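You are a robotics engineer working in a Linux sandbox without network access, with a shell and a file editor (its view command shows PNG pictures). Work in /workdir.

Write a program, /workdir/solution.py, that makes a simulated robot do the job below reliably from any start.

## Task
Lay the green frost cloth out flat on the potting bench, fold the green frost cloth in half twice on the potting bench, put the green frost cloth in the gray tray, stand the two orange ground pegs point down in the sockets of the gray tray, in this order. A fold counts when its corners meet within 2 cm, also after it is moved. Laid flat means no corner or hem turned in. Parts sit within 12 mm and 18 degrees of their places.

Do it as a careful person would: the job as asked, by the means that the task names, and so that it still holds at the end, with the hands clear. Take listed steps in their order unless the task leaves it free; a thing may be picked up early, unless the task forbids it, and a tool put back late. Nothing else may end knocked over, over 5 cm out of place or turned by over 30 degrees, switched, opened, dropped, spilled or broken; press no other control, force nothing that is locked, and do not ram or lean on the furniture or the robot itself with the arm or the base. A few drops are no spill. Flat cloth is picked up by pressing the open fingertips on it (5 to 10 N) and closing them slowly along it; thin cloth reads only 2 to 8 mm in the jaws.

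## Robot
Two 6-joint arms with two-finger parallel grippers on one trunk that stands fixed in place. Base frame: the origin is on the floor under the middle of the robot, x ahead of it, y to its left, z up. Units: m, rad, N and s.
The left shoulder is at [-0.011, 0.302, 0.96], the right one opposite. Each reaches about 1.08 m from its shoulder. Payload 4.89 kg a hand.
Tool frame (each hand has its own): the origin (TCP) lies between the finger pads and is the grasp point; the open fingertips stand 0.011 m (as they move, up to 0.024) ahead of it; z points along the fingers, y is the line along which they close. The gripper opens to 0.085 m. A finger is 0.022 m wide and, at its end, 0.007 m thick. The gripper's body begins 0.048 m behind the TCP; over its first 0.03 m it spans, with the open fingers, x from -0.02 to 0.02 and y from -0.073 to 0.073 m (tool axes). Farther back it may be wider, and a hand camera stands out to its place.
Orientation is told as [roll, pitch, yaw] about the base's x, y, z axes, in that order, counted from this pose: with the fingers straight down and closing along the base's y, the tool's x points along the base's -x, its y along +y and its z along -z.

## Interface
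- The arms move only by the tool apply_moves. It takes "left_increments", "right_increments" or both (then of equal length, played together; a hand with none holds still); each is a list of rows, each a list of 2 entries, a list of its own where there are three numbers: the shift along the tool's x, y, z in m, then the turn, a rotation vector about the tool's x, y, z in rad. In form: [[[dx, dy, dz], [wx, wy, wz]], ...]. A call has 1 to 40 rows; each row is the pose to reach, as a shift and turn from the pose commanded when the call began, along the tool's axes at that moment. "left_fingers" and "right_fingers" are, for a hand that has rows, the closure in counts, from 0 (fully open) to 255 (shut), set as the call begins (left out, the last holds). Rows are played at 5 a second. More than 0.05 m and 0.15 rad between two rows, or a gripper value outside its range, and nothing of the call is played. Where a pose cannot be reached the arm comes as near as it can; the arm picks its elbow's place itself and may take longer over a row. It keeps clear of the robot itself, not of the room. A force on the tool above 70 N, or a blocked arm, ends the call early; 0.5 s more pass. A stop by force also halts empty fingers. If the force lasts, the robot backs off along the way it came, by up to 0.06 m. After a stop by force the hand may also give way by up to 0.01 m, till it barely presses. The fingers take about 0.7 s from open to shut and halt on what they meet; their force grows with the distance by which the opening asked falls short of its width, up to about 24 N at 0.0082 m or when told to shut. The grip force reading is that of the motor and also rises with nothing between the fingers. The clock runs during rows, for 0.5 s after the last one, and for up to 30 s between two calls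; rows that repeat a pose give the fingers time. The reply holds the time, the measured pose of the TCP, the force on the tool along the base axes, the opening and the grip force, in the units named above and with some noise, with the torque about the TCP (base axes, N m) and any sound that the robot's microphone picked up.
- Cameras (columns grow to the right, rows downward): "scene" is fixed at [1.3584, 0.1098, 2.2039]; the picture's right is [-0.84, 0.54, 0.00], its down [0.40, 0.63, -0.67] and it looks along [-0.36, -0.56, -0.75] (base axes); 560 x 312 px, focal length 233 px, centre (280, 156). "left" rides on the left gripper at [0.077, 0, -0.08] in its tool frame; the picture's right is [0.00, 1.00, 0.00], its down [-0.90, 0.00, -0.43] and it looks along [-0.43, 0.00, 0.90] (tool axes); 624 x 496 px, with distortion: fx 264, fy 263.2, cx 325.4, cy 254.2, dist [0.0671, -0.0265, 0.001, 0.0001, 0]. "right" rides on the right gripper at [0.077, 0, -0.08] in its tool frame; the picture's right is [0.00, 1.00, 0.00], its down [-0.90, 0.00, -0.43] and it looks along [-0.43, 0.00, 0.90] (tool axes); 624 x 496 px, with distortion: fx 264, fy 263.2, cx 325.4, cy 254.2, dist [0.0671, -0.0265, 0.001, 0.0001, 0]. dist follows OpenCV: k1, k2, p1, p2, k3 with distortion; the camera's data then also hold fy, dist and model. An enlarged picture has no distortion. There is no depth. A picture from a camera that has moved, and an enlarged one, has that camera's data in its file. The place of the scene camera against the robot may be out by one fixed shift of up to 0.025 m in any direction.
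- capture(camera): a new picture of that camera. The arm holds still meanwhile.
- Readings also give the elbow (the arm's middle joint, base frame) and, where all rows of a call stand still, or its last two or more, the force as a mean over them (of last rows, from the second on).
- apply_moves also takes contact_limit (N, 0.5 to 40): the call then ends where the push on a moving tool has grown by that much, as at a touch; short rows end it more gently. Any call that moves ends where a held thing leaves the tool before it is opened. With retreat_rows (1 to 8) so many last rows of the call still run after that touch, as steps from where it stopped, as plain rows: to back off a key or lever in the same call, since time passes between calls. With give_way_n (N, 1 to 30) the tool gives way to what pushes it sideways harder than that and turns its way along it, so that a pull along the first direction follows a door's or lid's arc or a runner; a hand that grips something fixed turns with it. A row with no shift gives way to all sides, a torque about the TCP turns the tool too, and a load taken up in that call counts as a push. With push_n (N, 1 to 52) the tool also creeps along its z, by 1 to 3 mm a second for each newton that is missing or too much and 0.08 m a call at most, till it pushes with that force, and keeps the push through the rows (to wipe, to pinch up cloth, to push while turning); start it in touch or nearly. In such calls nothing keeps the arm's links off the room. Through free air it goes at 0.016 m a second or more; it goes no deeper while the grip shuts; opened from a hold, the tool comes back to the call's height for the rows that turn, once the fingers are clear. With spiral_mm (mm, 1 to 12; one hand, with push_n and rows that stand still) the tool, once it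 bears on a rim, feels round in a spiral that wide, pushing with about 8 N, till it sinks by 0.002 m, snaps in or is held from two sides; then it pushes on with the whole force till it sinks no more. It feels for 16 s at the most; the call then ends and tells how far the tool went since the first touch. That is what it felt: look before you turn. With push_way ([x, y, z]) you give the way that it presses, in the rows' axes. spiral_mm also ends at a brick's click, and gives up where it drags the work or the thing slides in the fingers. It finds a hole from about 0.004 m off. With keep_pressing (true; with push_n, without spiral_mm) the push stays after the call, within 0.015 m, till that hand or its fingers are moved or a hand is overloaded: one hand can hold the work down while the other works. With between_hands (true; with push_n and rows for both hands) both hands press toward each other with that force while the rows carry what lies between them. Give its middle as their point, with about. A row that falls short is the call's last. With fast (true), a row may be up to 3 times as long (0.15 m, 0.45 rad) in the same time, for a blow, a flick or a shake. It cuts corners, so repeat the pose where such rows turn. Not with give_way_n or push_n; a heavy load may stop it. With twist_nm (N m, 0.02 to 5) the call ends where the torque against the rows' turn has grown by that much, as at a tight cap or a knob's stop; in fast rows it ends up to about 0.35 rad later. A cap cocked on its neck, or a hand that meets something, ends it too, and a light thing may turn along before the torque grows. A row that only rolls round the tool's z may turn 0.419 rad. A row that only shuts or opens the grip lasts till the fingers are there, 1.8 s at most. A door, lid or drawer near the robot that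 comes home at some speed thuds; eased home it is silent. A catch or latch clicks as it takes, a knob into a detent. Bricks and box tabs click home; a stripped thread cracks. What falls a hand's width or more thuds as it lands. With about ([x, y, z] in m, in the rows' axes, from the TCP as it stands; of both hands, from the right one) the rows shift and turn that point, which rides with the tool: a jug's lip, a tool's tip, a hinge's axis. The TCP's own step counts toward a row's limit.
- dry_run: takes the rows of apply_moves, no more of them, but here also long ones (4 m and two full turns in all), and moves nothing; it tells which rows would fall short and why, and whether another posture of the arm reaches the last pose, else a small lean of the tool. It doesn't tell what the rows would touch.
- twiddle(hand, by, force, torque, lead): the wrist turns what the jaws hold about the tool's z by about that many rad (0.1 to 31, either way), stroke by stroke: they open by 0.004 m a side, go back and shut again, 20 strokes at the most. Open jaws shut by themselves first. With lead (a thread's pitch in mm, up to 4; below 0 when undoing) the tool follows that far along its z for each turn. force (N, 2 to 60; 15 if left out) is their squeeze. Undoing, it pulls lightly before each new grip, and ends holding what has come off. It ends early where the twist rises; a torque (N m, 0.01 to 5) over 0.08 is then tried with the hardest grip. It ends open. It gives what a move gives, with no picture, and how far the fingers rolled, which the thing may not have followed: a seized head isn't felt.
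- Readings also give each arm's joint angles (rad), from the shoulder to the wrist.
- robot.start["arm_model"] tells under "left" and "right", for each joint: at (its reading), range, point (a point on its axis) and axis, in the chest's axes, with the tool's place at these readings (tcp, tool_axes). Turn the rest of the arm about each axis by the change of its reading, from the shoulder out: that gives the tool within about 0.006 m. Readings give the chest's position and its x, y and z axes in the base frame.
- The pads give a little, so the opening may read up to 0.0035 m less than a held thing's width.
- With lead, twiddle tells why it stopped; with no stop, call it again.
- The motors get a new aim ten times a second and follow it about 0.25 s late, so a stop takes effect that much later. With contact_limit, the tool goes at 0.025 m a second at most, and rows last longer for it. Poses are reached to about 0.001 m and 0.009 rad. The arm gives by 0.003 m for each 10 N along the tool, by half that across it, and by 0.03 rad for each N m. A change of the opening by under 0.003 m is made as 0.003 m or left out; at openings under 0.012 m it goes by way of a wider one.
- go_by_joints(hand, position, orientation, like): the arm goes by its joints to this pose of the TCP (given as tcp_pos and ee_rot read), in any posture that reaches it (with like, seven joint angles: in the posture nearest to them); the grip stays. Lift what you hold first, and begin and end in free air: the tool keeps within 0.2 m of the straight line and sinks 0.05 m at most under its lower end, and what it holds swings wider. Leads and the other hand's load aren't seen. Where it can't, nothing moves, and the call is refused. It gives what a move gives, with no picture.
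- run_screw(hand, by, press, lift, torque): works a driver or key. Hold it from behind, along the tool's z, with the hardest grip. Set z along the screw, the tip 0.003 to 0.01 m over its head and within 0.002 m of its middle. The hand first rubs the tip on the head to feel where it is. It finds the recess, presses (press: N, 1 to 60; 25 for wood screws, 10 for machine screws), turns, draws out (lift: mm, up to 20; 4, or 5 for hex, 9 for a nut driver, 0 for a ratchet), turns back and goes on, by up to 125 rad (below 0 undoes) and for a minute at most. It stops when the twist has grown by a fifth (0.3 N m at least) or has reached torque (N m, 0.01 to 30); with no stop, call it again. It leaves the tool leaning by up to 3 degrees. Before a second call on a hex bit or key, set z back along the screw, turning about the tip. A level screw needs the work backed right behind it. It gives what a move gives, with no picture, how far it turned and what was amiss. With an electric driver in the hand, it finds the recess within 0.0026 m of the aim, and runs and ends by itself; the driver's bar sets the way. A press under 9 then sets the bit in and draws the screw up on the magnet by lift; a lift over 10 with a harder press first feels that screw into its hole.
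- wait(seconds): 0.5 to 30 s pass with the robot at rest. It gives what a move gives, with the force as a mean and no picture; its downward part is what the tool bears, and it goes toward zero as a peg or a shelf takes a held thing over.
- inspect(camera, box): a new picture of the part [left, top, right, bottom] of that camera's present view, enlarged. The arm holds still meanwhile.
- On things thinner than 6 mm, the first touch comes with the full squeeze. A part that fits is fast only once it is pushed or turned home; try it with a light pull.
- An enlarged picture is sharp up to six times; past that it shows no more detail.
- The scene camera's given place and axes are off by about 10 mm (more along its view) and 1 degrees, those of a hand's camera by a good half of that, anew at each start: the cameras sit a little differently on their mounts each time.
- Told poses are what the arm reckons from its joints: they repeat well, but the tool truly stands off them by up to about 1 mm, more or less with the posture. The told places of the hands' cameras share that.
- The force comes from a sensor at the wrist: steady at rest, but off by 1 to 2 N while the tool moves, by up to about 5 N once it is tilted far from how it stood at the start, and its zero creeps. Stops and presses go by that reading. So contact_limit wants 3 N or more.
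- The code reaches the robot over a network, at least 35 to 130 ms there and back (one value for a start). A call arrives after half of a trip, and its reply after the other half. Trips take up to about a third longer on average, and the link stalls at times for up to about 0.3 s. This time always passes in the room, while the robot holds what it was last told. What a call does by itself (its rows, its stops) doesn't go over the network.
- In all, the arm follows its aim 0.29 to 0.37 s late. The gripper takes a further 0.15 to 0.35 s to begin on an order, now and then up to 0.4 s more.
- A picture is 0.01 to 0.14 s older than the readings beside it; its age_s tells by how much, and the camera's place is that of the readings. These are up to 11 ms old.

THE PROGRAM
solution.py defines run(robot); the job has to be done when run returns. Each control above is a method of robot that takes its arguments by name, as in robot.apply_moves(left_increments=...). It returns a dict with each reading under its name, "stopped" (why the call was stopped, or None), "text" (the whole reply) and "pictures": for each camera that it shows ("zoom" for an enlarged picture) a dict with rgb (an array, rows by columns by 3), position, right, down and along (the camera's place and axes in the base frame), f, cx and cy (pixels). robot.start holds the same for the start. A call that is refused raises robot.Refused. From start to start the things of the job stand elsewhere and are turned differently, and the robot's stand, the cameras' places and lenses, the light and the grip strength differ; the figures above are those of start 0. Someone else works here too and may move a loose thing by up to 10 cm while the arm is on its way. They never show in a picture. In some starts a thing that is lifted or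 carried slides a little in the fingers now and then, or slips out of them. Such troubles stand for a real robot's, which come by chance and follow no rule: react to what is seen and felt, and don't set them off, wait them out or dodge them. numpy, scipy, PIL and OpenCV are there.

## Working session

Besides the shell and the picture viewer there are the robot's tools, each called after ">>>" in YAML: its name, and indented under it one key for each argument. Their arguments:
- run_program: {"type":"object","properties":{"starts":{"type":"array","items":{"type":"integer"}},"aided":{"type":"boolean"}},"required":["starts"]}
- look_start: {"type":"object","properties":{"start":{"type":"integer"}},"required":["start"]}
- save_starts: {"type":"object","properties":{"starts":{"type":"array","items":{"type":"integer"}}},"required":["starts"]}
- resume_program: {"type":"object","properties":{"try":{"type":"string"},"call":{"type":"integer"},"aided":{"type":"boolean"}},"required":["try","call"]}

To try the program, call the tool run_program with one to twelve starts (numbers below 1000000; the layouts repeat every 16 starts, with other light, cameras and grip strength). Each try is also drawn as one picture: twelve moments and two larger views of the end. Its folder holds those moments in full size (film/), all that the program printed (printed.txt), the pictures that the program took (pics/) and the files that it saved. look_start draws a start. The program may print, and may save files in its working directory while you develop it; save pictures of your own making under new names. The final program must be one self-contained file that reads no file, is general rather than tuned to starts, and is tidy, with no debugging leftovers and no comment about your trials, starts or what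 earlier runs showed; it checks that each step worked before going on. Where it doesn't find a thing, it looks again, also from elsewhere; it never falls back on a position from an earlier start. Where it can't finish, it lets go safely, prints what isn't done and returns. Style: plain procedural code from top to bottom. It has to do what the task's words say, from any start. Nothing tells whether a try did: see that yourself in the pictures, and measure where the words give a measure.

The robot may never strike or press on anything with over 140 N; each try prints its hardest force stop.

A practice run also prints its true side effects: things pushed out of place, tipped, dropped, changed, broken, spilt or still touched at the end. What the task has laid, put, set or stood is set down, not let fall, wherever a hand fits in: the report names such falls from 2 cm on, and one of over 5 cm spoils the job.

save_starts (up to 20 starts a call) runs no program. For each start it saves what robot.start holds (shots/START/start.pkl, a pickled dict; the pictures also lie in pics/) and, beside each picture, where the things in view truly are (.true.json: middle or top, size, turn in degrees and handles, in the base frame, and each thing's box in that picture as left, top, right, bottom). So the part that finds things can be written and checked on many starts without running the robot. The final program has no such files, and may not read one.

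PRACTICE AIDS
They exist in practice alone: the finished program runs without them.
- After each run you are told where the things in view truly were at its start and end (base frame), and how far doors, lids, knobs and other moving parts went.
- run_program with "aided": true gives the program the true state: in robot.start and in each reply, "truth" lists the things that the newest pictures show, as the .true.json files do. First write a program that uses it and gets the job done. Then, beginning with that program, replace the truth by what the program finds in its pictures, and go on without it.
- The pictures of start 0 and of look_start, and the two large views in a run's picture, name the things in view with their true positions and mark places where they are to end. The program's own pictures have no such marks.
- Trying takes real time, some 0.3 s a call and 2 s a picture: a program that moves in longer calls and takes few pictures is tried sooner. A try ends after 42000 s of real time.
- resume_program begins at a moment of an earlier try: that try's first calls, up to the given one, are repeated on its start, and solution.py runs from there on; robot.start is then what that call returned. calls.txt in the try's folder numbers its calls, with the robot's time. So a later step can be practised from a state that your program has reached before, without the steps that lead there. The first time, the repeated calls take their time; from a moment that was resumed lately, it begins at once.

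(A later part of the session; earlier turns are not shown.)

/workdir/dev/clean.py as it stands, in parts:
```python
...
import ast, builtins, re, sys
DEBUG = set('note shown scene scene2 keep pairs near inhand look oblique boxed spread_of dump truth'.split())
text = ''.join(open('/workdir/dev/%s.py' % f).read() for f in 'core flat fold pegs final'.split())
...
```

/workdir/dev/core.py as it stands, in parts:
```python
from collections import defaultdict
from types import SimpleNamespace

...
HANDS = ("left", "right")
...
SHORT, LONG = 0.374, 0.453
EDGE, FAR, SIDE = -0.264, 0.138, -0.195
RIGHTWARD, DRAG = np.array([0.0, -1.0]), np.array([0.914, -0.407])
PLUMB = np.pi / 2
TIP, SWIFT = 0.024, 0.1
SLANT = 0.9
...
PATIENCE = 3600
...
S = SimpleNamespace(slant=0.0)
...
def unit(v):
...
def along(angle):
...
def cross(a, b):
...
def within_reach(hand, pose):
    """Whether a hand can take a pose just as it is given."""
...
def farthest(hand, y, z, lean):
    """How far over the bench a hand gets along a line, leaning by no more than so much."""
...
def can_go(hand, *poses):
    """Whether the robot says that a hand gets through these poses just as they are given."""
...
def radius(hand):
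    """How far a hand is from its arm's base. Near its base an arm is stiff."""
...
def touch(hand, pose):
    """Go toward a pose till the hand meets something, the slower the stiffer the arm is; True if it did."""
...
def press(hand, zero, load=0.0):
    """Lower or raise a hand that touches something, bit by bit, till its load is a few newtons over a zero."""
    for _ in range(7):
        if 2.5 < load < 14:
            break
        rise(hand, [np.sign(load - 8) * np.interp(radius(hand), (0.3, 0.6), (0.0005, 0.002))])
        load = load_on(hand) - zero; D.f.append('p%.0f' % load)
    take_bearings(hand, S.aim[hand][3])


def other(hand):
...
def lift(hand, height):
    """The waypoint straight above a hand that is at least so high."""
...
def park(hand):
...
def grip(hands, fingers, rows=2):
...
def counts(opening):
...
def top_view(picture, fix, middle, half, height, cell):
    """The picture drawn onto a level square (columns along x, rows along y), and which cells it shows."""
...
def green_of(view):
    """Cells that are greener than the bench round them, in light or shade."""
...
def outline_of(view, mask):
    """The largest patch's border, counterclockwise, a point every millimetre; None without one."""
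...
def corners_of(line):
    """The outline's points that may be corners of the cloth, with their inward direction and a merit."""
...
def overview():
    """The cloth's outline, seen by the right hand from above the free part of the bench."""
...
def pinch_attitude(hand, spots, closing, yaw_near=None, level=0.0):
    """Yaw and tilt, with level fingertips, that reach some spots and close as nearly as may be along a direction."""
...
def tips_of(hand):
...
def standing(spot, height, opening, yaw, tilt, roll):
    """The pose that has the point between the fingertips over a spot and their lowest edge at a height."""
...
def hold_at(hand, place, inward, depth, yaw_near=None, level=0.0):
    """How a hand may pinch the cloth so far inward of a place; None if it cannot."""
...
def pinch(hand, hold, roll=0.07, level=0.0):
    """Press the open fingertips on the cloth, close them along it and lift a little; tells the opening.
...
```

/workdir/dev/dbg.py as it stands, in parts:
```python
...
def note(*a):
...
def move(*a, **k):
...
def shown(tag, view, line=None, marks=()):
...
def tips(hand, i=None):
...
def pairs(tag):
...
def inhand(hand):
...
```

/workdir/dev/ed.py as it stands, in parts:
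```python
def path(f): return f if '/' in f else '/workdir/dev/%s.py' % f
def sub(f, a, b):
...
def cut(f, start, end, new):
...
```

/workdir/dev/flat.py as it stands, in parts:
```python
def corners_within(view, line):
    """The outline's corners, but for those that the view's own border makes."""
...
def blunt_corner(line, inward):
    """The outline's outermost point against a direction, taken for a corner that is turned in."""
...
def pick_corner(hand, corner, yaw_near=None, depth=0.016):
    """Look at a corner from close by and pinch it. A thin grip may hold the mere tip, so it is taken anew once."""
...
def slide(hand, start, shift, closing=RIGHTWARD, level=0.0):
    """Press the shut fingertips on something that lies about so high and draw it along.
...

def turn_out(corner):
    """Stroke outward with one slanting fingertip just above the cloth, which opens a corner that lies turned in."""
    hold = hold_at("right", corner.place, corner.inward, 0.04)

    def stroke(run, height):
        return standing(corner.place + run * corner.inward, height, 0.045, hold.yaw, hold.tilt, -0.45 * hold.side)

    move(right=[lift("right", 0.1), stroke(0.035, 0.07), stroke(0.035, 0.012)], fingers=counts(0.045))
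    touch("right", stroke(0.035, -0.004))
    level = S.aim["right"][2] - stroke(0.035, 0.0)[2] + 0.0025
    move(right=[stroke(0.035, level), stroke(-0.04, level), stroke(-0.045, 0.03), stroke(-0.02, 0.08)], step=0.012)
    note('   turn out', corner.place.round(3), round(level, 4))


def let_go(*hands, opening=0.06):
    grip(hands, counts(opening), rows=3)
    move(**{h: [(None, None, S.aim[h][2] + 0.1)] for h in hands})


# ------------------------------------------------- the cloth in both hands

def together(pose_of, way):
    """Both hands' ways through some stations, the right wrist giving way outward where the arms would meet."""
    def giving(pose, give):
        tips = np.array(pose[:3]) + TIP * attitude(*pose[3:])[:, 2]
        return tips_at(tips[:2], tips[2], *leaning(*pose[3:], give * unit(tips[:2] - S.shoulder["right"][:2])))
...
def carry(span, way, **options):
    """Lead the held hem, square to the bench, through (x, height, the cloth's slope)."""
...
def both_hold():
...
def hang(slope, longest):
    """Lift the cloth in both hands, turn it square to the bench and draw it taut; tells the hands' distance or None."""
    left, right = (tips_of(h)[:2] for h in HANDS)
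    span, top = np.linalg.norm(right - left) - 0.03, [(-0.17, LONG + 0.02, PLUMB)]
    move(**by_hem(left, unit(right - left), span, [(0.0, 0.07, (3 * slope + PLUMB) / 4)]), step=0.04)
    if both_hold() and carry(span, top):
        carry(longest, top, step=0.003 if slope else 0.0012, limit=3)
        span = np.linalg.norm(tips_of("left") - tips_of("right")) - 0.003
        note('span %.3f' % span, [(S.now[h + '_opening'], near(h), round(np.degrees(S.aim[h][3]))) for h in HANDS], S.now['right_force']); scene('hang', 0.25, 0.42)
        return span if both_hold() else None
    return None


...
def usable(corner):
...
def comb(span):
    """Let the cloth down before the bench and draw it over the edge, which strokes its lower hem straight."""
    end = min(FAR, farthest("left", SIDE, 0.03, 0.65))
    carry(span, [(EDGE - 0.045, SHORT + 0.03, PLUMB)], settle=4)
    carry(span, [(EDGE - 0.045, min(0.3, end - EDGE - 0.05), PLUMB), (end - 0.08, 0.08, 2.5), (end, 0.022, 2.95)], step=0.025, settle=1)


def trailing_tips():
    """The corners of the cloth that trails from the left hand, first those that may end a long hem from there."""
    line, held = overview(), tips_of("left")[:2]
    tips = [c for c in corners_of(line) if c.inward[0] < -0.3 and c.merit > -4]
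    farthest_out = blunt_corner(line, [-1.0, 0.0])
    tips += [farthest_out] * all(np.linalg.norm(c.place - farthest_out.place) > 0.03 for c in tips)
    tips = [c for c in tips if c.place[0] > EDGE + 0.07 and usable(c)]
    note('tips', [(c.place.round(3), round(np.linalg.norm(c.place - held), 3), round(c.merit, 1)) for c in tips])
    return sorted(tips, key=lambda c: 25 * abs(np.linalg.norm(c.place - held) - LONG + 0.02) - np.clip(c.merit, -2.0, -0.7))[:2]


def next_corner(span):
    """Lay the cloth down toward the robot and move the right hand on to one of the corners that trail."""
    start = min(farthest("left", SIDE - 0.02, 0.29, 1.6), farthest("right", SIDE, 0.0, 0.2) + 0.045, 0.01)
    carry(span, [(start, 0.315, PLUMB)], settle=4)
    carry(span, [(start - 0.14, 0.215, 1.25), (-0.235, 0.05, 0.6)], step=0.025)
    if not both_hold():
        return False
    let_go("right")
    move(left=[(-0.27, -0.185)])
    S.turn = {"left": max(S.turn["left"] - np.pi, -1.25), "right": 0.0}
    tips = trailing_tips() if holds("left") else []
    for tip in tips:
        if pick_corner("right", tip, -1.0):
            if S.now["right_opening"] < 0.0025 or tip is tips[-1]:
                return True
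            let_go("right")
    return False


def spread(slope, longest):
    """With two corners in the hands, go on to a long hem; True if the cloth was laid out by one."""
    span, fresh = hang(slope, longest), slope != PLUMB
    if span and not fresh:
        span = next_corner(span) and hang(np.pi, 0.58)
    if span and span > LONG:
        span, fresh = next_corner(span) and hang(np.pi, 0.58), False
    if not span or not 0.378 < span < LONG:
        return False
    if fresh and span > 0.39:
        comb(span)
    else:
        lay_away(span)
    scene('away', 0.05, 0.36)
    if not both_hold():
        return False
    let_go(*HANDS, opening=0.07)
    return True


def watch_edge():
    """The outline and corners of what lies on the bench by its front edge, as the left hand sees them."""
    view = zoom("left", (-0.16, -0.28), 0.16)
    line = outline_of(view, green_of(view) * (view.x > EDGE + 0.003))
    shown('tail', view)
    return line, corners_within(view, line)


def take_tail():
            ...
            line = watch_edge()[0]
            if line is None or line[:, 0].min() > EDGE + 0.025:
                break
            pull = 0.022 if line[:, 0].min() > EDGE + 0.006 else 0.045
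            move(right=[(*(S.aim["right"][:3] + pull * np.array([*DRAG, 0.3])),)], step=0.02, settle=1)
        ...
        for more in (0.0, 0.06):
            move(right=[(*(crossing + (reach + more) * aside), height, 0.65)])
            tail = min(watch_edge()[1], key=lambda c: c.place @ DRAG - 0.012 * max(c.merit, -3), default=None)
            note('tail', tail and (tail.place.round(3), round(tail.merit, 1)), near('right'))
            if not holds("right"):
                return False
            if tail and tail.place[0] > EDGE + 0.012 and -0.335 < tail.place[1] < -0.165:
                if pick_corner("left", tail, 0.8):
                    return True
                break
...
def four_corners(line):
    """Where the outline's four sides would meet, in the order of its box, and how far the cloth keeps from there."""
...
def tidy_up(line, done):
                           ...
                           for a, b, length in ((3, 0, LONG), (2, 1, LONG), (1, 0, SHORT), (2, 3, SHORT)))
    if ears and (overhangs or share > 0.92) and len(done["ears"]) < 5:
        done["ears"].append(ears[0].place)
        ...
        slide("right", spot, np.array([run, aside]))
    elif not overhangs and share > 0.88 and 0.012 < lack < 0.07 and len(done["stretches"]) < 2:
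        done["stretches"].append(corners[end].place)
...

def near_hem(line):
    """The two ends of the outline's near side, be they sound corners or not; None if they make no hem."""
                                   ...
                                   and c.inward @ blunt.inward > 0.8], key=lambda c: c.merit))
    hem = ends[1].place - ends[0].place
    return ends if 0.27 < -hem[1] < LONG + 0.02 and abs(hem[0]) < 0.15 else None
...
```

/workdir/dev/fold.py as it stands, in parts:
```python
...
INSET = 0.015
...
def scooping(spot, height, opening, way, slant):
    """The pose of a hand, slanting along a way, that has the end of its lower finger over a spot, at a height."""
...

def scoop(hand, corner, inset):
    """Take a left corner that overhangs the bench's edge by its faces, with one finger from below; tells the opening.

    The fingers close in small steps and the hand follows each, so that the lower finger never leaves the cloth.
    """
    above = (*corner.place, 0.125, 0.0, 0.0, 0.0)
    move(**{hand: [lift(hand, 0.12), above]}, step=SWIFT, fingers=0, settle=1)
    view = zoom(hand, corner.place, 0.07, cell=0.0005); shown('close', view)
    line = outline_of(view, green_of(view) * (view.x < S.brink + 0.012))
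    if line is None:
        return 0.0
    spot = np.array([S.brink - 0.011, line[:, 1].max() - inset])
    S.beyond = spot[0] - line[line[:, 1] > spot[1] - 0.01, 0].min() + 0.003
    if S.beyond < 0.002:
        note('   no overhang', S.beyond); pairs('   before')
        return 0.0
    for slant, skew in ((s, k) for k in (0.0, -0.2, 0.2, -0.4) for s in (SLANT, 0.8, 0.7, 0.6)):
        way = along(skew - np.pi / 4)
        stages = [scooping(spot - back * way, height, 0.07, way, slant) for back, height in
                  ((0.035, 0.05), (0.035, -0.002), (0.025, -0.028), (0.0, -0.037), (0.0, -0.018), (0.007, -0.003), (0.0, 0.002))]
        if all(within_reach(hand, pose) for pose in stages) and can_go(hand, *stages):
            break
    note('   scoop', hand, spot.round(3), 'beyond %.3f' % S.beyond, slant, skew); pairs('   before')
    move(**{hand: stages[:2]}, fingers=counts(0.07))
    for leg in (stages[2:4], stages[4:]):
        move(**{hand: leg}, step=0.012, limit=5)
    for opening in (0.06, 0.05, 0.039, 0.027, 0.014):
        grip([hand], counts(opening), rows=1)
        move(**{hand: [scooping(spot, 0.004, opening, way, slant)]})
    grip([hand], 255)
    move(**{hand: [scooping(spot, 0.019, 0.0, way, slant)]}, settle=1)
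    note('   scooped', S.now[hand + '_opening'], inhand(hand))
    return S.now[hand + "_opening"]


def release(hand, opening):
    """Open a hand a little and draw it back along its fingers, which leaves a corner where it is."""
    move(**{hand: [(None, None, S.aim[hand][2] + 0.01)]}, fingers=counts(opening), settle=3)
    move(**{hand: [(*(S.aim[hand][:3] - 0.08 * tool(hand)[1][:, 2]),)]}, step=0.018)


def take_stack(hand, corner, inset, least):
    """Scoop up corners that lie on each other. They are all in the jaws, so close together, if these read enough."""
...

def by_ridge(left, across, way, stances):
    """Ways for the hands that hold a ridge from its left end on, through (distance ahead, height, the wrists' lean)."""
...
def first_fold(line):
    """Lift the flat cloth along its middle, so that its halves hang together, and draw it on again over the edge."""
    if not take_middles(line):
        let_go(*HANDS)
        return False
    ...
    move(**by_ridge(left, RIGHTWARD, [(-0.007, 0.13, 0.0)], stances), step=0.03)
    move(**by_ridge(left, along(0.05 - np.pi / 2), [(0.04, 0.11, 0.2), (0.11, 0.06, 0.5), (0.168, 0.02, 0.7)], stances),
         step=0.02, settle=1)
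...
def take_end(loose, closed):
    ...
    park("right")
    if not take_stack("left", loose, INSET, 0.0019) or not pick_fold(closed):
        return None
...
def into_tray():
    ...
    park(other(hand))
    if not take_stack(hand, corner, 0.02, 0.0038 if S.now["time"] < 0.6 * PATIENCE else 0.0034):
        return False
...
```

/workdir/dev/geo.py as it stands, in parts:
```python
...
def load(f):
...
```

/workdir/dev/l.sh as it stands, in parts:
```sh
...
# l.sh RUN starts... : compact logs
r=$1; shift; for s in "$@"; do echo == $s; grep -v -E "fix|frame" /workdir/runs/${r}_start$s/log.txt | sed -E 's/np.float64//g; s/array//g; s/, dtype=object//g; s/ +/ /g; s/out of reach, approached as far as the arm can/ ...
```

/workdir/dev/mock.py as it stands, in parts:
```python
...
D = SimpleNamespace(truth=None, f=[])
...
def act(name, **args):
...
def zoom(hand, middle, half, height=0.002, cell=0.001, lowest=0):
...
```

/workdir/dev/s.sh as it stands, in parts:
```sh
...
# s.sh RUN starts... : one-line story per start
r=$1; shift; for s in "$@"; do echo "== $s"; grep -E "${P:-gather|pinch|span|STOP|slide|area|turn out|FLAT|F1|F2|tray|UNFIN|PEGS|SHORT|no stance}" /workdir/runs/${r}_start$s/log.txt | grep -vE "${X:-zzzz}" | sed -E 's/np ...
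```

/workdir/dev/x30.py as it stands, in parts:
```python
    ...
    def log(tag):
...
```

View /workdir/dev/m.png

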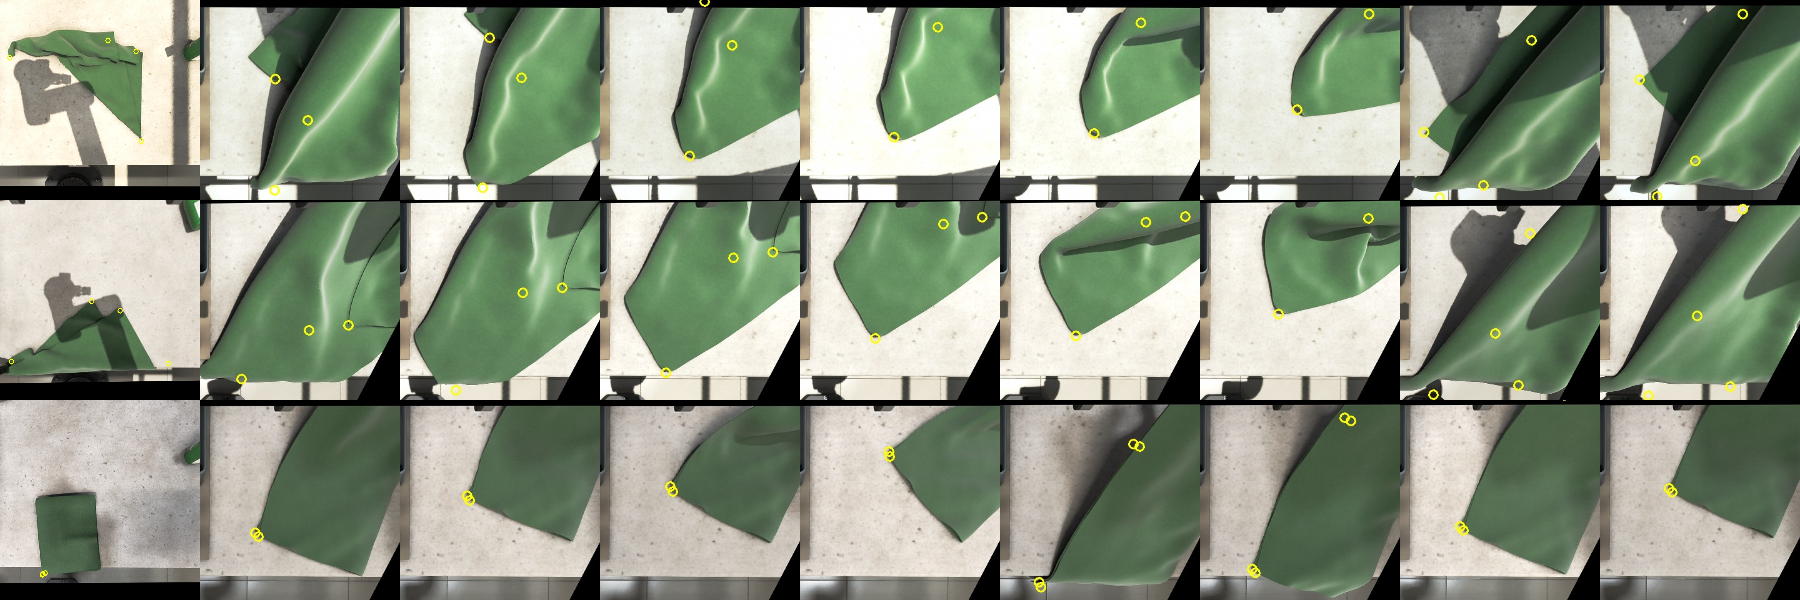

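```bash
cd /workdir && cat > dev/t25.py <<'E'
exec(open('/workdir/dev/core.py').read()); exec(open('/workdir/dev/flat.py').read())
import glob, re
for s,t in ((40,1092),(42,1102)):
    L=open(f'runs/091_start{s}/log.txt').read().split('\n')
    print([l[:60] for l in L if l.strip() and t-50<int(l.split()[0])<t+32 and 'open' not in l])
    n=sum(' over open' in l and int(l.split()[0])<t for l in L if l.strip())
    fs=sorted(glob.glob(f'runs/091_start{s}/*_*.jpg'), key=lambda f:int(re.search(r'/(\d+)_[a-z]',f.split('start')[1])[1]))
    k=[i for i,f in enumerate(fs) if f.endswith('_over.jpg')][n-1]
    for f in [f for f in fs[k:k+16] if 'tail' in f][3:6]:
        rgb=np.ascontiguousarray(cv2.imread(f)[...,::-1][::-1,::-1].transpose(1,0,2))
        ticks=np.arange(-0.16,0.16,0.001); x,y=np.meshgrid(-0.16+ticks,-0.28+ticks)
        v=SimpleNamespace(rgb=rgb,shown=rgb.sum(-1)>12,corner=np.array([-0.32,-0.44]),cell=0.001,x=x,y=y)
        g=green_of(v); line=outline_of(v,g*(x>EDGE+0.003))
        print(f[-12:], g.mean().round(2), len(line), [(c.place.round(3).tolist(), round(c.merit,1)) for c in corners_of(line)], len(corners_within(v,line)), rgb[300,100], rgb[150,200])
E
python3 dev/t25.py
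```

```text
[" 1043 span 0.394 [(0.002, 'k0 5', -162), (0.0024, 'k3 24', -", ' 1062 area 0.34', ' 1071    pinch right 0.016 0.0024 k1 25 p4', ' 1092 tail None k1 38', ' 1094 tail None k1 37', ' 1120 tail None k1 38', ' 1121 tail None k1 38']
109_tail.jpg 0.31 703 [([-0.014, -0.44], np.float64(1.3)), ([-0.013, -0.297], np.float64(-1.8)), ([-0.228, -0.266], np.float64(-3.3)), ([-0.15, -0.44], np.float64(-0.4))] 1 [250 247 232] [176 215 160]
110_tail.jpg 0.29 681 [([-0.151, -0.44], np.float64(-0.4)), ([-0.014, -0.44], np.float64(1.2)), ([-0.013, -0.323], np.float64(-4.2)), ([-0.224, -0.265], np.float64(-1.5))] 1 [242 239 224] [192 217 178]
111_tail.jpg 0.24 614 [([-0.015, -0.44], np.float64(1.1)), ([-0.183, -0.267], np.float64(-3.0)), ([-0.163, -0.44], np.float64(0.3))] 1 [226 223 208] [ 85 121  83]
[' 1061    pinch right 0.015 0.002 k3 23 p4', " 1073 span 0.337 [(0.002, 'k2 9', -162), (0.002, 'k3 23', -9", ' 1102 tail None k3 22', ' 1103 tail None k3 23', ' 1128 tail None k3 23', ' 1129 tail None k3 22']
114_tail.jpg 0.39 818 [([-0.091, -0.44], np.float64(-1.2)), ([-0.001, -0.44], np.float64(0.7)), ([-0.004, -0.231], np.float64(-2.3)), ([-0.231, -0.238], np.float64(-8.8))] 1 [235 229 217] [100 143  97]
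115_tail.jpg 0.36 778 [([-0.094, -0.44], np.float64(-1.3)), ([-0.001, -0.44], np.float64(1.3)), ([-0.227, -0.24], np.float64(-8.8))] 1 [231 225 211] [103 146 100]
116_tail.jpg 0.32 723 [([-0.001, -0.44], np.float64(1.3)), ([-0.19, -0.241], np.float64(-8.4))] 1 [227 221 209] [117 159 113]
```

```bash
cd /workdir && cat > dev/t26.py <<'E'
exec(open('/workdir/dev/core.py').read()); exec(open('/workdir/dev/flat.py').read())
import glob, re, json, pickle
from PIL import Image
ims=[]
for s,t in ((40,1093.7),(42,1103.5)):
    c=pickle.load(open(f'dev/cal/{s}.pkl','rb')); S.origin=c['origin']; S.axes=Rotation.from_euler('z',c['yaw']).as_matrix()
    calls=[l.split() for l in open(f'runs/091_start{s}/calls.txt')]
    ins=[float(x[1]) for x in calls if x[-1] in ('inspect',)]
    zs=sorted(glob.glob(f'runs/091_start{s}/pics/*zoom*.png'), key=lambda f:int(re.search(r'pics/(\d+)',f)[1]))
    print(len(ins), len(zs), zs[-1])
    k=np.argmin(np.abs(np.array(ins)-t))
    for f in zs[k-1:k+1]:
        p=json.load(open(f[:-4]+'.json')); p['rgb']=np.array(Image.open(f).convert('RGB'))
        v=top_view(p,c['fix']['left'],(-0.16,-0.28),0.16,0.002,0.001); g=green_of(v); line=outline_of(v,g*(v.x>EDGE+0.003))
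        print(f[-14:], g.mean().round(2), len(line), [(q.place.round(3).tolist(), round(q.merit,1)) for q in corners_of(line)], len(corners_within(v,line)))
        ims+=[v.rgb[...,::-1], np.dstack([g*255]*3)]
cv2.imwrite('dev/m.png',cv2.resize(np.hstack(ims),None,fx=.6,fy=.6))
E
python3 dev/t26.py
```

```text
150 150 runs/091_start40/pics/829_zoom.png
s/626_zoom.png 0.29 665 [([-0.151, -0.44], np.float64(-0.5)), ([-0.015, -0.44], np.float64(1.3)), ([-0.015, -0.322], np.float64(-1.4))] 0
s/628_zoom.png 0.24 602 [([-0.163, -0.44], np.float64(0.4)), ([-0.015, -0.44], np.float64(1.3))] 0
160 160 runs/091_start42/pics/890_zoom.png
s/645_zoom.png 0.36 750 [([-0.004, -0.44], np.float64(1.3))] 0
s/647_zoom.png 0.31 693 [([-0.104, -0.44], np.float64(-1.4)), ([-0.004, -0.44], np.float64(1.3))] 0
```

View /workdir/dev/m.png

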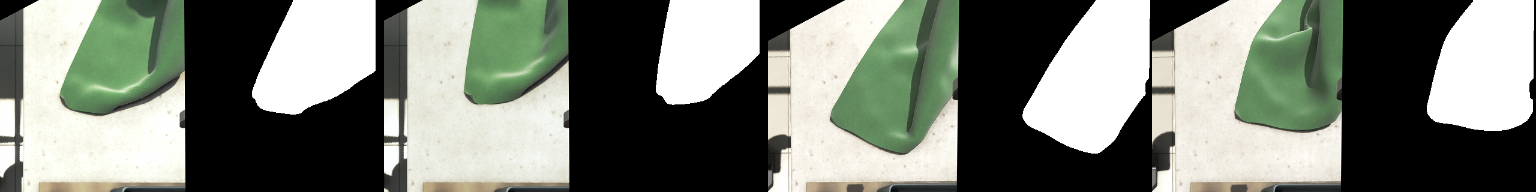

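```bash
cd /workdir && cat >> dev/t26.py <<'E'
back, ahead = line - np.roll(line, 16, 0), np.roll(line, -16, 0) - line
turn = np.arctan2(cross(back, ahead), (back * ahead).sum(1))
for index in np.flatnonzero((turn > 0.5) & (turn == maximum_filter1d(turn, 25, mode="wrap"))):
    onward = np.roll(line, -index, 0); sides = onward[4:], onward[::-1][3:]
    a, b = (unit(side[12:20].mean(0) - side[:8].mean(0)) for side in sides)
    print(line[index].round(3), turn[index].round(2), np.arctan2(cross(a, b), a @ b).round(2))
E
python3 dev/t26.py | tail -6; sed -n '/^def corners_of/,/+2p/p' dev/core.py | head -4
```

```text
s/645_zoom.png 0.36 750 [([-0.004, -0.44], np.float64(1.3))] 0
s/647_zoom.png 0.31 693 [([-0.104, -0.44], np.float64(-1.4)), ([-0.004, -0.44], np.float64(1.3))] 0
[-0.104 -0.44 ] 0.9 2.25
[-0.004 -0.439] 1.51 1.57
[-0.006 -0.264] 0.56 2.23
[-0.181 -0.251] 0.71 2.06
def corners_of(line):
    """The outline's points that may be corners of the cloth, with their inward direction and a merit."""
    back, ahead = line - np.roll(line, 16, 0), np.roll(line, -16, 0) - line
    turn = np.arctan2(cross(back, ahead), (back * ahead).sum(1))
```

```bash
cd /workdir && for s in 32 35 43 45 41 42; do echo "== $s"; awk '/FLAT/{on=1; print $1, "FLAT"; next} on&&/pinch|slide|STOP|SHORT|FOLD|no stance|scoop/{print} /RESULT|F2 K/{on=0}' runs/091_start$s/log.txt | sed -E 's/ +/ /g; s/box [^ ]*//; s/k[0-9]\([^)]*\)//g' | cut -c1-120 | head -$([ $s = 32 ] && echo 22 || echo 12); done; grep -h "pinch" runs/091_start*/log.txt | awk '{k=$3" "$4; n[k]++; if($5>0.00135) ok[k]++} END{for(k in n) print k, ok[k]"/"n[k]}' | sort
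```

```text
== 32
242 FLAT
 255 pinch right 0.0 0.0023 k3 157 p4
 266 pinch left 0.0 0.0 k0 178 p3
289 FLAT
 297 slide [-0.196 -0.429] [-0.032 0. ] [ 0. -0. 0.] [2.6, -0.2, 4.1] p4
 314 pinch right 0.0 0.0023 k3 154 p3
 326 pinch left 0.0 0.002 k0 171 p2 p6
 349 FOLD  sides [161. 436. 189. 455.] gaps [5, 2, 4, 5] dent 21 area 0.448
758 FLAT
 766 slide [-0.206 -0.417] [-0.032 0. ] [ 0. -0. 0.] [2.6, -0.1, 5.7] p6
 782 pinch right 0.0 0.0026 k3 162 p3
 793 pinch left 0.0 0.0 k1 179 p4
814 FLAT
 828 pinch right 0.0 0.0023 k3 163 p4
 839 pinch left 0.0 0.0 k1 173 p3
860 FLAT
 874 pinch right 0.0 0.0023 k3 163 p3
 884 pinch left 0.0 0.0 k1 164 p3
910 FLAT
 920 pinch right 0.0 0.0026 k3 162 p5
 932 pinch left 0.0 0.0 k1 163 p3
958 FLAT
== 35
413 FLAT
 426 STOP stopped in row 3 (right hand): the held thing left the tool; the commanded pose is now the measured one
 426 pinch right 0.0 0.0 k0 177 p5
433 FLAT
 446 pinch right 0.0 0.0021 k1 152 p4
 460 pinch left 0.0 0.0032 k3 171 p4
 483 FOLD  sides [185. 453. 187. 465.] gaps [8, 1, 11, 5] dent 12 area 0.494
 489 scoop left [-0.295 -0.224] beyond 0.014 0.9 0.0
 510 scooped 0.0023  
 520 pinch right 0.012 0.0023 k2 169 p4
 554 FOLD  sides [227. 190. 225. 189.] gaps [2, 4, 3, 4] dent 4 area 0.256
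985 FLAT
== 43
472 FLAT
 493 STOP stopped in row 1 (right hand): the held thing left the tool; the commanded pose is now the measured one
 495 pinch right 0.0 0.0 k3 178 p3 7 9 9 35 1
502 FLAT
 526 pinch right 0.0 0.0023 k3 145 p2 p6 12 6 3 9 6
 549 pinch left 0.0 0.0029 k1 157 p4 7 10 7 9 7
 574 FOLD  sides [173. 453. 186. 458.] gaps [3, 3, 6, 6] dent 14 area 0.492
 580 scoop left [-0.297 -0.27 ] beyond 0.015 0.6 -0.4
 602 scooped 0.0023  
 625 pinch right 0.012 0.0029 k1 155 p5 6 7 8 8 9
 655 SHORT {'left': (array([-0.16, 0.11, 0.27]), array([-0.30352199, 0.54243585, 0.36 , 0. , 0. , 0. ]))} ["left hand ou
 657 FOLD  sides [209. 191. 211. 188.] gaps [6, 3, 3, 4] dent 13 area 0.242
== 45
521 FLAT
 533 pinch right 0.0 0.0029 k3 158 p4
 548 pinch left 0.0 0.0029 k1 157 p4
 572 FOLD  sides [181. 451. 188. 458.] gaps [5, 3, 4, 2] dent 10 area 0.496
 578 scoop left [-0.294 -0.229] beyond 0.012 0.9 0.0
 600 scooped 0.0016  
 606 scoop left [-0.294 -0.229] beyond 0.016 0.9 0.0
 627 scooped 0.0023  
 637 pinch right 0.012 0.0023 k1 160 p4
 670 FOLD  sides [235. 192. 210. 189.] gaps [11, 2, 3, 3] dent 8 area 0.252
1252 FLAT
 1265 pinch right 0.0 0.0023 k3 152 p5
== 41
618 FLAT
 627 slide [-0.22 -0.382] [-0.05 0. ] [ 0. -0. 0.] [-9.0, 5.0, 26.3] p2 p3
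 644 slide [-0.22 -0.381] [-0.05 0. ] [-0. -0. 0.] [1.9, -1.9, 5.6] p3 p2 p5
 658 STOP stopped in row 1 (right hand): the force on the tool passed its limit at 82 N (the readings are from after the
 662 slide [-0.22 -0.379] [-0.05 0. ] [ 0. -0. 0.] [-0.2, 0.1, 0.7] p1 p1 p-10 p1 p19 p2 p4
 676 STOP stopped in row 1 (right hand): the force on the tool passed its limit at 119 N (the readings are from after th
 679 slide [-0.22 -0.379] [-0.05 0. ] [-0. -0. 0.] [-1.6, 0.5, 14.6] p1 p2 p0 p13
 694 STOP stopped in row 1 (right hand): the force on the tool passed its limit at 82 N (the readings are from after the
 697 slide [-0.22 -0.379] [-0.05 0. ] [ 0. -0. 0.] [-1.4, 0.7, 0.4] p2 p49 p1 p0 p-1 p6
 715 slide [-0.22 -0.379] [-0.05 0. ] [-0. -0. 0.] [1.7, -1.6, 5.1] p5 p2 p5
== 42
1346 FLAT
 1359 pinch right 0.0 0.0024 k1 157 p5
 1370 pinch left 0.0 0.0024 k3 165 p5
 1392 FOLD  sides [176. 452. 187. 457.] gaps [2, 2, 2, 2] dent 18 area 0.503
 1397 scoop left [-0.296 -0.225] beyond 0.014 0.7 0.0
 1418 scooped 0.0024  
 1428 pinch right 0.012 0.0 k2 169 p4
 1438 STOP stopped in row 3 (right hand): the held thing left the tool; the commanded pose is now the measured one
 1438 pinch right 0.012 0.0 k2 166 p4
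 1451 pinch right 0.016 0.0016 k2 157 p4
left 0.0 21/29
left 0.015 35/38
left 0.016 80/97
left 0.02 2/2
left 0.021 7/10
left 0.026 2/2
right 0.0 30/32
right 0.012 13/17
right 0.015 53/54
right 0.016 134/146
right 0.02 1/1
right 0.021 4/4
right 0.035 3/4
```

```bash
cd /workdir && for f in core flat fold; do cp dev/$f.py dev/${f}_091.py; done && cat dev/ed.py && cat > /tmp/e1.py <<'E'
import sys; sys.path.insert(0, '/workdir/dev')
from ed import *
sub('core', "        if 2.5 < load < 14:", "        if np.interp(radius(hand), (0.35, 0.6), (2.5, 5)) < load < 14:")

cut('flat', 'def turn_out(corner):', 'def let_go(', '''def turn_out(corner):
    """Stroke outward with one slanting fingertip just above the cloth, which lays a turned-in or raised corner down."""
    x, y = corner.place
    if x < EDGE + 0.012 or y > -0.165 or x > 0.155 and y > -0.24:
        return
    hand = min(HANDS, key=lambda h: abs(np.linalg.norm(corner.place - S.shoulder[h][:2]) - 0.65))
    park(other(hand))
    stance = pinch_attitude(hand, [corner.place + run * corner.inward for run in (0.035, -0.035)], corner.inward)
    if not stance:
        return
    roll = -0.45 * np.sign(along(stance[0] + np.pi / 2) @ corner.inward)

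    def stroke(run, height):
        return standing(corner.place + run * corner.inward, height, 0.03, *stance, roll)

    if not all(within_reach(hand, stroke(run, 0.0)) for run in (0.04, -0.035)):
        return
    move(**{hand: [lift(hand, 0.1), stroke(0.04, 0.07), stroke(0.04, 0.012)]}, fingers=counts(0.03))
    touch(hand, stroke(0.04, -0.004))
    level = S.aim[hand][2] - stroke(0.04, 0.0)[2] + 0.002
    move(**{hand: [stroke(0.04, level), stroke(-0.033, level), stroke(-0.035, 0.03), stroke(-0.02, 0.08)]}, step=0.012)
    note('   turn out', corner.place.round(3), hand, round(level, 4))


''')
sub('flat', "[(0.0, 0.07, (3 * slope + PLUMB) / 4)]), step=0.04)", "[(0.0, height, (3 * slope + PLUMB) / 4)]), step=0.04)")
sub('flat', """    span, top = np.linalg.norm(right - left) - 0.03, [(-0.17, LONG + 0.02, PLUMB)]
""", """    span, top = np.linalg.norm(right - left) - 0.03, [(-0.17, LONG + 0.02, PLUMB)]
    height = max(0.07, min(tips_of(h)[2] for h in HANDS))
""")
sub('flat', 'end = min(FAR, farthest("left", SIDE, 0.03, 0.65))', 'end = min(FAR - 0.02, farthest("left", SIDE, 0.03, 0.65))')
sub('flat', "25 * abs(np.linalg.norm(c.place - held) - LONG + 0.02) - np.clip(c.merit, -2.0, -0.7))[:2]", "14 * abs(np.linalg.norm(c.place - held) - 0.4) - np.clip(c.merit, -3.0, -0.7))[:2]")
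sub('flat', "[(start - 0.14, 0.215, 1.25), (-0.235, 0.05, 0.6)]", "[(start - 0.045, 0.255, 1.45), (start - 0.15, 0.2, 1.15), (-0.235, 0.05, 0.6)]")
cut('flat', 'def spread(slope, longest):', '    if fresh and span > 0.39:', '''def long_side(span):
    """Draw the cloth that hangs by a short hem over the edge, and move the right hand on to the left trailing corner."""
    end = min(0.06, farthest("left", SIDE - 0.02, 0.3, 1.0))
    height = np.interp(end, (-0.06, 0.06), (0.36, 0.26))
    carry(span, [(EDGE - 0.045, LONG + 0.03, PLUMB)], settle=4)
    carry(span, [(EDGE - 0.045, 0.27, PLUMB), (end - 0.06, 0.2, 2.2), (end, height, 2.0), (end, height - 0.07, 1.8)], step=0.025)
    if not both_hold():
        return False
    let_go("right")
    move(left=[(None, SIDE + 0.05, height - 0.08)])
    corner = end_of(overview(), [1.0, -1.0])
    note('side', corner.place.round(3), round(corner.merit, 1))
    if not (holds("left") and usable(corner) and pick_corner("right", corner, -2.0)):
        return False
    move(right=[(None, None, 0.06), (-0.19, -0.45, height - 0.08, -1.5, 0.0, 0.0)])
    S.turn = {"left": min(S.turn["left"] + np.pi, 1.9), "right": 0.0}
    return True


def spread(slope, longest):
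    """With two corners in the hands, go on to a long hem; True if the cloth was laid out by one."""
    span, fresh = hang(slope, longest), slope != PLUMB
    for count in range(3):
        if span and (span > LONG or count == 0 and not fresh):
            span, fresh = next_corner(span) and hang(np.pi, 0.58), False
        elif span and 0.28 < span < 0.378:
            span, fresh = long_side(span) and hang(1.0, 0.58), False
    if not span or not 0.378 < span < LONG:
        return False
''')
sub('flat', """            tail = min(watch_edge()[1], key=lambda c: c.place @ DRAG - 0.012 * max(c.merit, -3), default=None)
""", """            tail = min(watch_edge()[1], key=lambda c: c.place @ DRAG - 0.012 * max(c.merit, -3), default=None)
""")
sub('flat', "-0.335 < tail.place[1] < -0.165:", "-0.41 < tail.place[1] < -0.165:")
sub('flat', "    return line, corners_within(view, line)\n", "    return line, [] if line is None else corners_within(view, line) + [blunt_corner(line, DRAG)]\n")
cut('flat', 'def near_hem(line):', '    hem = ends[1].place - ends[0].place', '''def end_of(line, inward):
    """The outline's outermost corner against a direction, be it a sound one or not."""
    blunt = blunt_corner(line, inward)
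    alike = [c for c in corners_of(line) if np.linalg.norm(c.place - blunt.place) < 0.025 and c.inward @ blunt.inward > 0.8]
    return max([blunt] + alike, key=lambda c: c.merit)


def near_hem(line):
    """The two ends of the outline's near side; None if they make no hem."""
    ends = [end_of(line, [1.0, -1.0]), end_of(line, [1.0, 1.0])]
''')
sub('flat', "    elif not overhangs and share > 0.88 and 0.012 < lack < 0.07 and len(done[\"stretches\"]) < 2:",
 "    elif not (overhangs or cramped) and share > 0.88 and 0.012 < lack < 0.07 and len(done[\"stretches\"]) < 2:")
sub('flat', "    if ears and (overhangs", "    cramped = np.linalg.norm(corners[end].place - S.shoulder[\"right\"][:2]) < 0.42\n    if ears and (overhangs")

sub('fold', "def slide_dummy" if False else "(0.168, 0.02, 0.7)", "(0.166, 0.02, 0.7)")
cut('fold', 'def scoop(hand, corner, inset):', 'def release(', '''def scoop(hand, corner, inset):
    """Take a left corner that overhangs the bench's edge by its faces, with one finger from below; tells the opening.

    Where the arm has room, that finger sweeps along under the hem first, which raises a drooping tip.
    The fingers close in steps and the hand follows each, so that the lower finger stays where it is.
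    """
    above = (*corner.place, 0.125, 0.0, 0.0, 0.0)
    move(**{hand: [lift(hand, 0.12), above]}, step=SWIFT, fingers=0, settle=1)
    view = zoom(hand, corner.place, 0.07, cell=0.0005); shown('close', view)
    line = outline_of(view, green_of(view) * (view.x < S.brink + 0.012))
    if line is None:
        return 0.0
    y = line[:, 1].max() - inset
    S.beyond = S.brink - 0.008 - line[line[:, 1] > y - 0.01, 0].min()
    if S.beyond < 0.002:
        note('   no overhang', S.beyond); pairs('   before')
        return 0.0

    def under(skew, back, aside, height, opening=0.07):
        way = along(skew - np.pi / 4)
        return scooping(np.array([S.brink - 0.003 + 0.011 * way[1], y - aside]) - back * way, height, opening, way, slant)

    for sweep, skew, slant in product((1.0, 0.0), (0.0, 0.2, -0.2, -0.4), (SLANT, 0.8, 0.7, 0.6)):
        first, aside = (0.5, 0.025) if sweep else (skew, 0.0)
        legs = [[under(first, 0.035, aside, 0.05), under(first, 0.035, aside, -0.002)],
                [under(first, 0.025, aside, -0.028), under(first, 0.0, aside, -0.036)],
                [under(first, 0.0, aside, -0.01), under(first, 0.0, 0.4 * aside, -0.01)],
                [under(skew, 0.0, 0.0, -0.008), under(skew, 0.0, 0.0, 0.004)]]
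        if all(within_reach(hand, pose) for leg in legs for pose in leg) and can_go(hand, *np.concatenate(legs)):
            break
    note('   scoop', hand, np.round([S.brink - 0.011, y], 3), 'beyond %.3f' % S.beyond, slant, skew, sweep); pairs('   before')
    move(**{hand: legs[0]}, fingers=counts(0.07))
    for leg in legs[1:]:
        move(**{hand: leg}, step=0.012, limit=5)
    for opening in (0.057, 0.043, 0.029, 0.015):
        grip([hand], counts(opening), rows=1)
        move(**{hand: [under(skew, 0.0, 0.0, 0.004, opening)]})
    grip([hand], 255)
    move(**{hand: [under(skew, 0.0, 0.0, 0.019, 0.0)]}, settle=1)
    tips(hand, 0); note('   scooped', S.now[hand + '_opening'], inhand(hand))
    return S.now[hand + "_opening"]


''')
cut('fold', 'def take_stack(', 'def by_ridge(', '''def take_stack(hand, corner, inset, *enough):
    """Scoop up corners that lie on each other. They are all in the jaws if these read enough, as given for each try."""
    for least in enough:
        opening = scoop(hand, corner, inset)
        if opening >= least:
            return True
        release(hand, 0.045)
        if opening < 0.0008:
            break
    return False


def take_middles(line):
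    """Pinch up the middles of the two short hems, drawing the cloth nearer first if the left arm falls short."""
    for _ in range(5):
        near_left, far_left, far_right, near_right = (c.tip for c in four_corners(line))
        ahead = unit(far_left + far_right - near_left - near_right)
        inside = 0.012 * np.array([ahead[1], -ahead[0]])
        left = far_left + SHORT / 2 * unit(near_left - far_left) + inside
        right = far_right + SHORT / 2 * unit(near_right - far_right) - inside
        for nearer in np.arange(0, 0.3, 0.01):
            hold = hold_at("left", left - [nearer, 0.0], ahead, 0.0, np.pi / 2)
            if hold and abs(along(hold.yaw) @ ahead) < 0.31:
                break
        if nearer == 0:
            holds = {"right": hold_at("right", right, ahead, 0.0, -np.pi / 2), "left": hold}
            return all(hold and any(pinch(hand, hold, 0.0) > 0.0014 for _ in range(3)) for hand, hold in holds.items())
        start = np.maximum(0.7 * near_left + 0.3 * near_right + [0.025, 0.0], [S.brink + 0.065, -1.0])
        park("right")
        slide("left", start, np.array([max(-nearer - 0.012, S.brink + 0.015 - start[0]), 0.0]))
        park("left")
        line = overview()
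    return False


'''.replace('holds = {', 'grips = {').replace('holds.items()', 'grips.items()'))
sub('fold', """    if not take_middles(line):
""", """    for corner in four_corners(line)[1:]:
        turn_out(corner)
    park("left")
    if not take_middles(overview()):
""")
sub('fold', 'take_stack("left", loose, INSET, 0.0019)', 'take_stack("left", loose, INSET, 0.0022, 0.0022)')
sub('fold', 'take_stack(hand, corner, 0.02, 0.0038 if S.now["time"] < 0.6 * PATIENCE else 0.0034)', 'take_stack(hand, corner, 0.02, 0.0038, 0.004)')
sub('core', "from types import", "from itertools import product\nfrom types import")
sub('fold', "    tips(hand, 0); note('   scooped'", "    peek(hand); note('   scooped'")
E
python3 /tmp/e1.py && cat >> dev/dbg.py <<'E'
def peek(hand):
    if D.truth: act('inspect', camera=hand, box=[205, 235, 445, 426])
E
sed -i "s/spread_of dump truth/spread_of dump truth peek/" dev/clean.py; cat dev/mock.py | head -70; cat dev/mock3.py
```

```text
def path(f): return f if '/' in f else '/workdir/dev/%s.py' % f
def sub(f, a, b):
    s = open(path(f)).read(); assert s.count(a) == 1, (f, s.count(a), a[:60]); open(path(f), 'w').write(s.replace(a, b))
def cut(f, start, end, new):
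    s = open(path(f)).read(); i = s.index(start); j = s.index(end, i) if end else len(s); open(path(f), 'w').write(s[:i] + new + s[j:])
import sys, inspect, time
exec(open('/workdir/dev/kin.py').read().split("def skeleton")[0])
for f in 'flat fold pegs'.split(): exec(open('/workdir/dev/%s.py' % f).read())
scene2 = shown = scene = pairs = spread_of = keep = lambda *a, **k: None
look = lambda *a: None
near = inhand = lambda h: ''
D = SimpleNamespace(truth=None, f=[])
G = SimpleNamespace(poly=None, pose={}, spans=[], bad={}, polys=[])
def setnow():
    for h in HANDS:
        p, a = G.pose[h]
        S.now[h+'_tcp_pos'] = S.origin + S.axes @ p; S.now[h+'_ee_rot'] = Rotation.from_matrix(S.axes @ a @ DOWN).as_euler('xyz')
def flag(kind, v):
    st = [f.function for f in inspect.stack(0)[2:8] if f.function not in ('move', 'act', 'check', 'carry', '<module>', 'flag', 'rise', 'grip')][:2]
    k = (kind, '<'.join(st))
    if v > 0 and v > G.bad.get(k, (0,))[0]: G.bad[k] = (round(float(v), 3), [G.pose[h][0].round(2).tolist() for h in HANDS])
def check():
    sk = {h: skeleton(h, *G.pose[h]) for h in HANDS}
    flag('arms', 0.18 - cdist(*sk.values()).min())
    for h in HANDS:
        p, a = G.pose[h]; flag('strain ' + h, strain(h, p, a)[0] - 0.003)
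        b = arm_span(h, p, a)[1]; side = np.array([*along(b+np.pi/2), 0]); ax = unit(np.cross(a[:, 2], side))
        flag('j5 ' + h, abs(a[:, 2] @ side) - 0.97)
        j6 = np.arctan2(a[:, 1] @ ax, a[:, 1] @ np.cross(ax, a[:, 2]))
        flag('j6 ' + h, abs(j6) - 2.95)
        body = np.vstack([sk[h][20:70], [p - t*a[:, 2] for t in (0.05, 0.1, 0.15)], p + a @ [0.077, 0, -0.08]])
        flag('bottle ' + h, 0.1 - cdist(body, [[0.056, -0.785, z] for z in (0.05, 0.1, 0.15, 0.19)]).min())
        flag('spout ' + h, 0.08 - cdist(body, [[0.23, -0.76, 0.26], [0.3, -0.7, 0.2]]).min())
        w = S.now[h + '_opening']
        hull = np.array([p + a @ [x, y, z] for z, rx, ry in ((-0.048, 0.02, 0.032 + w / 2), (-0.078, 0.025, 0.032 + w / 2), (-0.11, 0.035, 0.045), (-0.15, 0.04, 0.04)) for x in (-rx, rx) for y in (-ry, 0, ry)] + [p + a @ [0.1, y, -0.08] for y in (-0.025, 0.025)])
        flag('tray ' + h, np.minimum(np.minimum(0.15 - np.abs(hull[:, 0]), 0.13 - np.abs(hull[:, 1])), 0.07 - hull[:, 2]).max())
        flag('pegs ' + h, np.minimum(np.minimum(0.03 - np.abs(hull[:, 0] + 0.227), 0.125 - np.abs(hull[:, 1])), 0.045 - hull[:, 2]).max())
        flag('low ' + h, 0.034 - body[body[:, 0] > S.brink - 0.04, 2].min(initial=1))
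        w = S.now[h + '_opening']; kn = [p + a @ [x, s * (0.032 + w / 2), z] for x in (-0.02, 0.02) for s in (1, -1) for z in (-0.048, -0.078)]
        for nm, pts, r in (('beam ', body, 0.05), ('beamk ', np.array(kn), 0.0)):
            B = S.origin + pts @ S.axes.T; flag(nm + h, np.minimum(0.18 + r - B[:, 0], 0.8 + r - B[:, 2])[np.abs(B[:, 1]) < 0.55 + r].max(initial=0))
        flag('knuckle ' + h, max(min(k[0] - S.brink, 0.015 - k[2]) for k in kn))
def act(name, **args):
    S.now['stopped'] = None; S.now['text'] = ''
    if name == 'apply_moves':
        start = dict(G.pose); hs = [h for h in HANDS if h+'_increments' in args]; n = len(args[hs[0]+'_increments'])
        for h in hs:
            if h+'_fingers' in args: S.now[h+'_opening'] = max(0.006 if D.__dict__.get("thick") else 0.002, 0.0853*(1-args[h+'_fingers']/255))
        for i in range(n):
            for h in hs:
                d, w = args[h+'_increments'][i]; p, a = start[h]; new = p + a @ d, a @ Rotation.from_rotvec(w).as_matrix()
                k = 3 if args.get('fast') else 1; assert np.linalg.norm(new[0]-G.pose[h][0]) < 0.0501*k and Rotation.from_matrix(G.pose[h][1].T @ new[1]).magnitude() < 0.1501*k
                G.pose[h] = new
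            check(); S.now['time'] += 0.2
            T = {h: G.pose[h][0] + TIP*G.pose[h][1][:, 2] for h in HANDS}
            if 'contact_limit' in args and ((T[hs[0]][2] < 0 and T[hs[0]][0] > S.brink + 0.002) or (len(hs) == 2 and np.linalg.norm(T['left']-T['right']) > G.spans[0])):
                S.now['stopped'] = 'touch'
                if len(hs) == 2: G.spans.pop(0)
                break
        S.now['time'] += 0.7; setnow()
    return S.now
def zoom(hand, middle, half, height=0.002, cell=0.001, lowest=0):
    ticks = np.arange(-half, half, cell); x, y = np.meshgrid(middle[0]+ticks, middle[1]+ticks)
    rgb = np.full((*x.shape, 3), 180, np.uint8); c = np.array(middle[:2]) - half
    if G.polys and half > 0.3: G.poly = G.polys.pop(0)
    if half == 0.16 and G.pulls: G.pulls -= 1; cv2.fillPoly(rgb, [((np.array(rect(-0.3, -0.15, -0.22, -0.3))-c)/cell).round().astype(np.int32)], (60, 120, 70))
    cv2.fillPoly(rgb, [((np.array(G.poly)-c)/cell).round().astype(np.int32)], (60, 120, 70))
    return SimpleNamespace(rgb=rgb, shown=np.ones(x.shape, bool), corner=c, cell=cell, x=x, y=y)
def rect(x0, x1, y0, y1): return [(x0, y0), (x0, y1), (x1, y1), (x1, y0)]
finger_loads = lambda *a: (4.5, 4.5)
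def find_tray():
    move(left=[eye_pose("left", (-0.2, 0, 0.32), 0.0, 0.0)], fingers=0); return SimpleNamespace(middle=np.zeros(2), yaw=0.0)
def begin(n):
    layout(n); G.bad = {}; S.brink = -0.28
    S.now = {'time': 0, **{h+k: v for h in HANDS for k, v in (('_opening', 0.085), ('_force', [0, 0, 4]), ('_ft_torque', [0, 0, 0]))}}
exec(open('/workdir/dev/mock.py').read().split("if __name__")[0])
import re
for n in map(int, sys.argv[1:]):
    begin(n); r = []; D.thick = 0
    note = lambda *a: r.append(' '.join(map(str, a))[:60]) if re.search('no stance|slide', str(a[0])) else None
    G.poly = rect(-0.2, -0.05, -0.3, -0.55); r.append(pick_corner('right', corners_of(overview())[0]))
    G.poly = [(-0.235, -0.25), (-0.19, -0.35), (-0.1, -0.35), (-0.12, -0.23)]; G.pulls = 4; r.append(take_tail())
    S.turn = {h: np.pi/2 for h in HANDS}; G.spans = [0.55, 0.43]
    G.polys = [[(-0.264, -0.21), (-0.264, -0.73), (0.0, -0.53), (-0.04, -0.47), (0.0, -0.42)]]; r.append(spread(PLUMB, 0.6)); free_left()
    G.poly = rect(-0.22, 0.1, -0.19, -0.64); take_hem(near_hem(overview())); G.spans = [0.435]; r.append(spread(0.0, 0.48)); free_left()
    e = min(FAR, farthest("left", SIDE, 0.01, 0.65)); d = defaultdict(list)
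    for a, b in ((min(e, 0.09), min(e, 0.09)), (0.09, 0.05), (0.07, 0.11)):
        G.poly = [(-0.29, -0.19), (-0.29, -0.64), (b, -0.64), (a, -0.19)]; r.append(tidy_up(overview(), d))
    for poly in ([(-0.24, -0.2), (-0.24, -0.62), (0.134, -0.643), (0.134, -0.19)], [(-0.24, -0.19), (-0.24, -0.643), (0.134, -0.62), (0.134, -0.19)], [(-0.24, -0.19), (-0.24, -0.643), (0.134, -0.643), (0.11, -0.19)], [(-0.24, -0.19), (-0.24, -0.643), (0.11, -0.643), (0.134, -0.19)]):
        G.poly = poly; r.append(tidy_up(overview(), defaultdict(list)))
    report(n, re.sub(r' +', ' ', str(r)))
```

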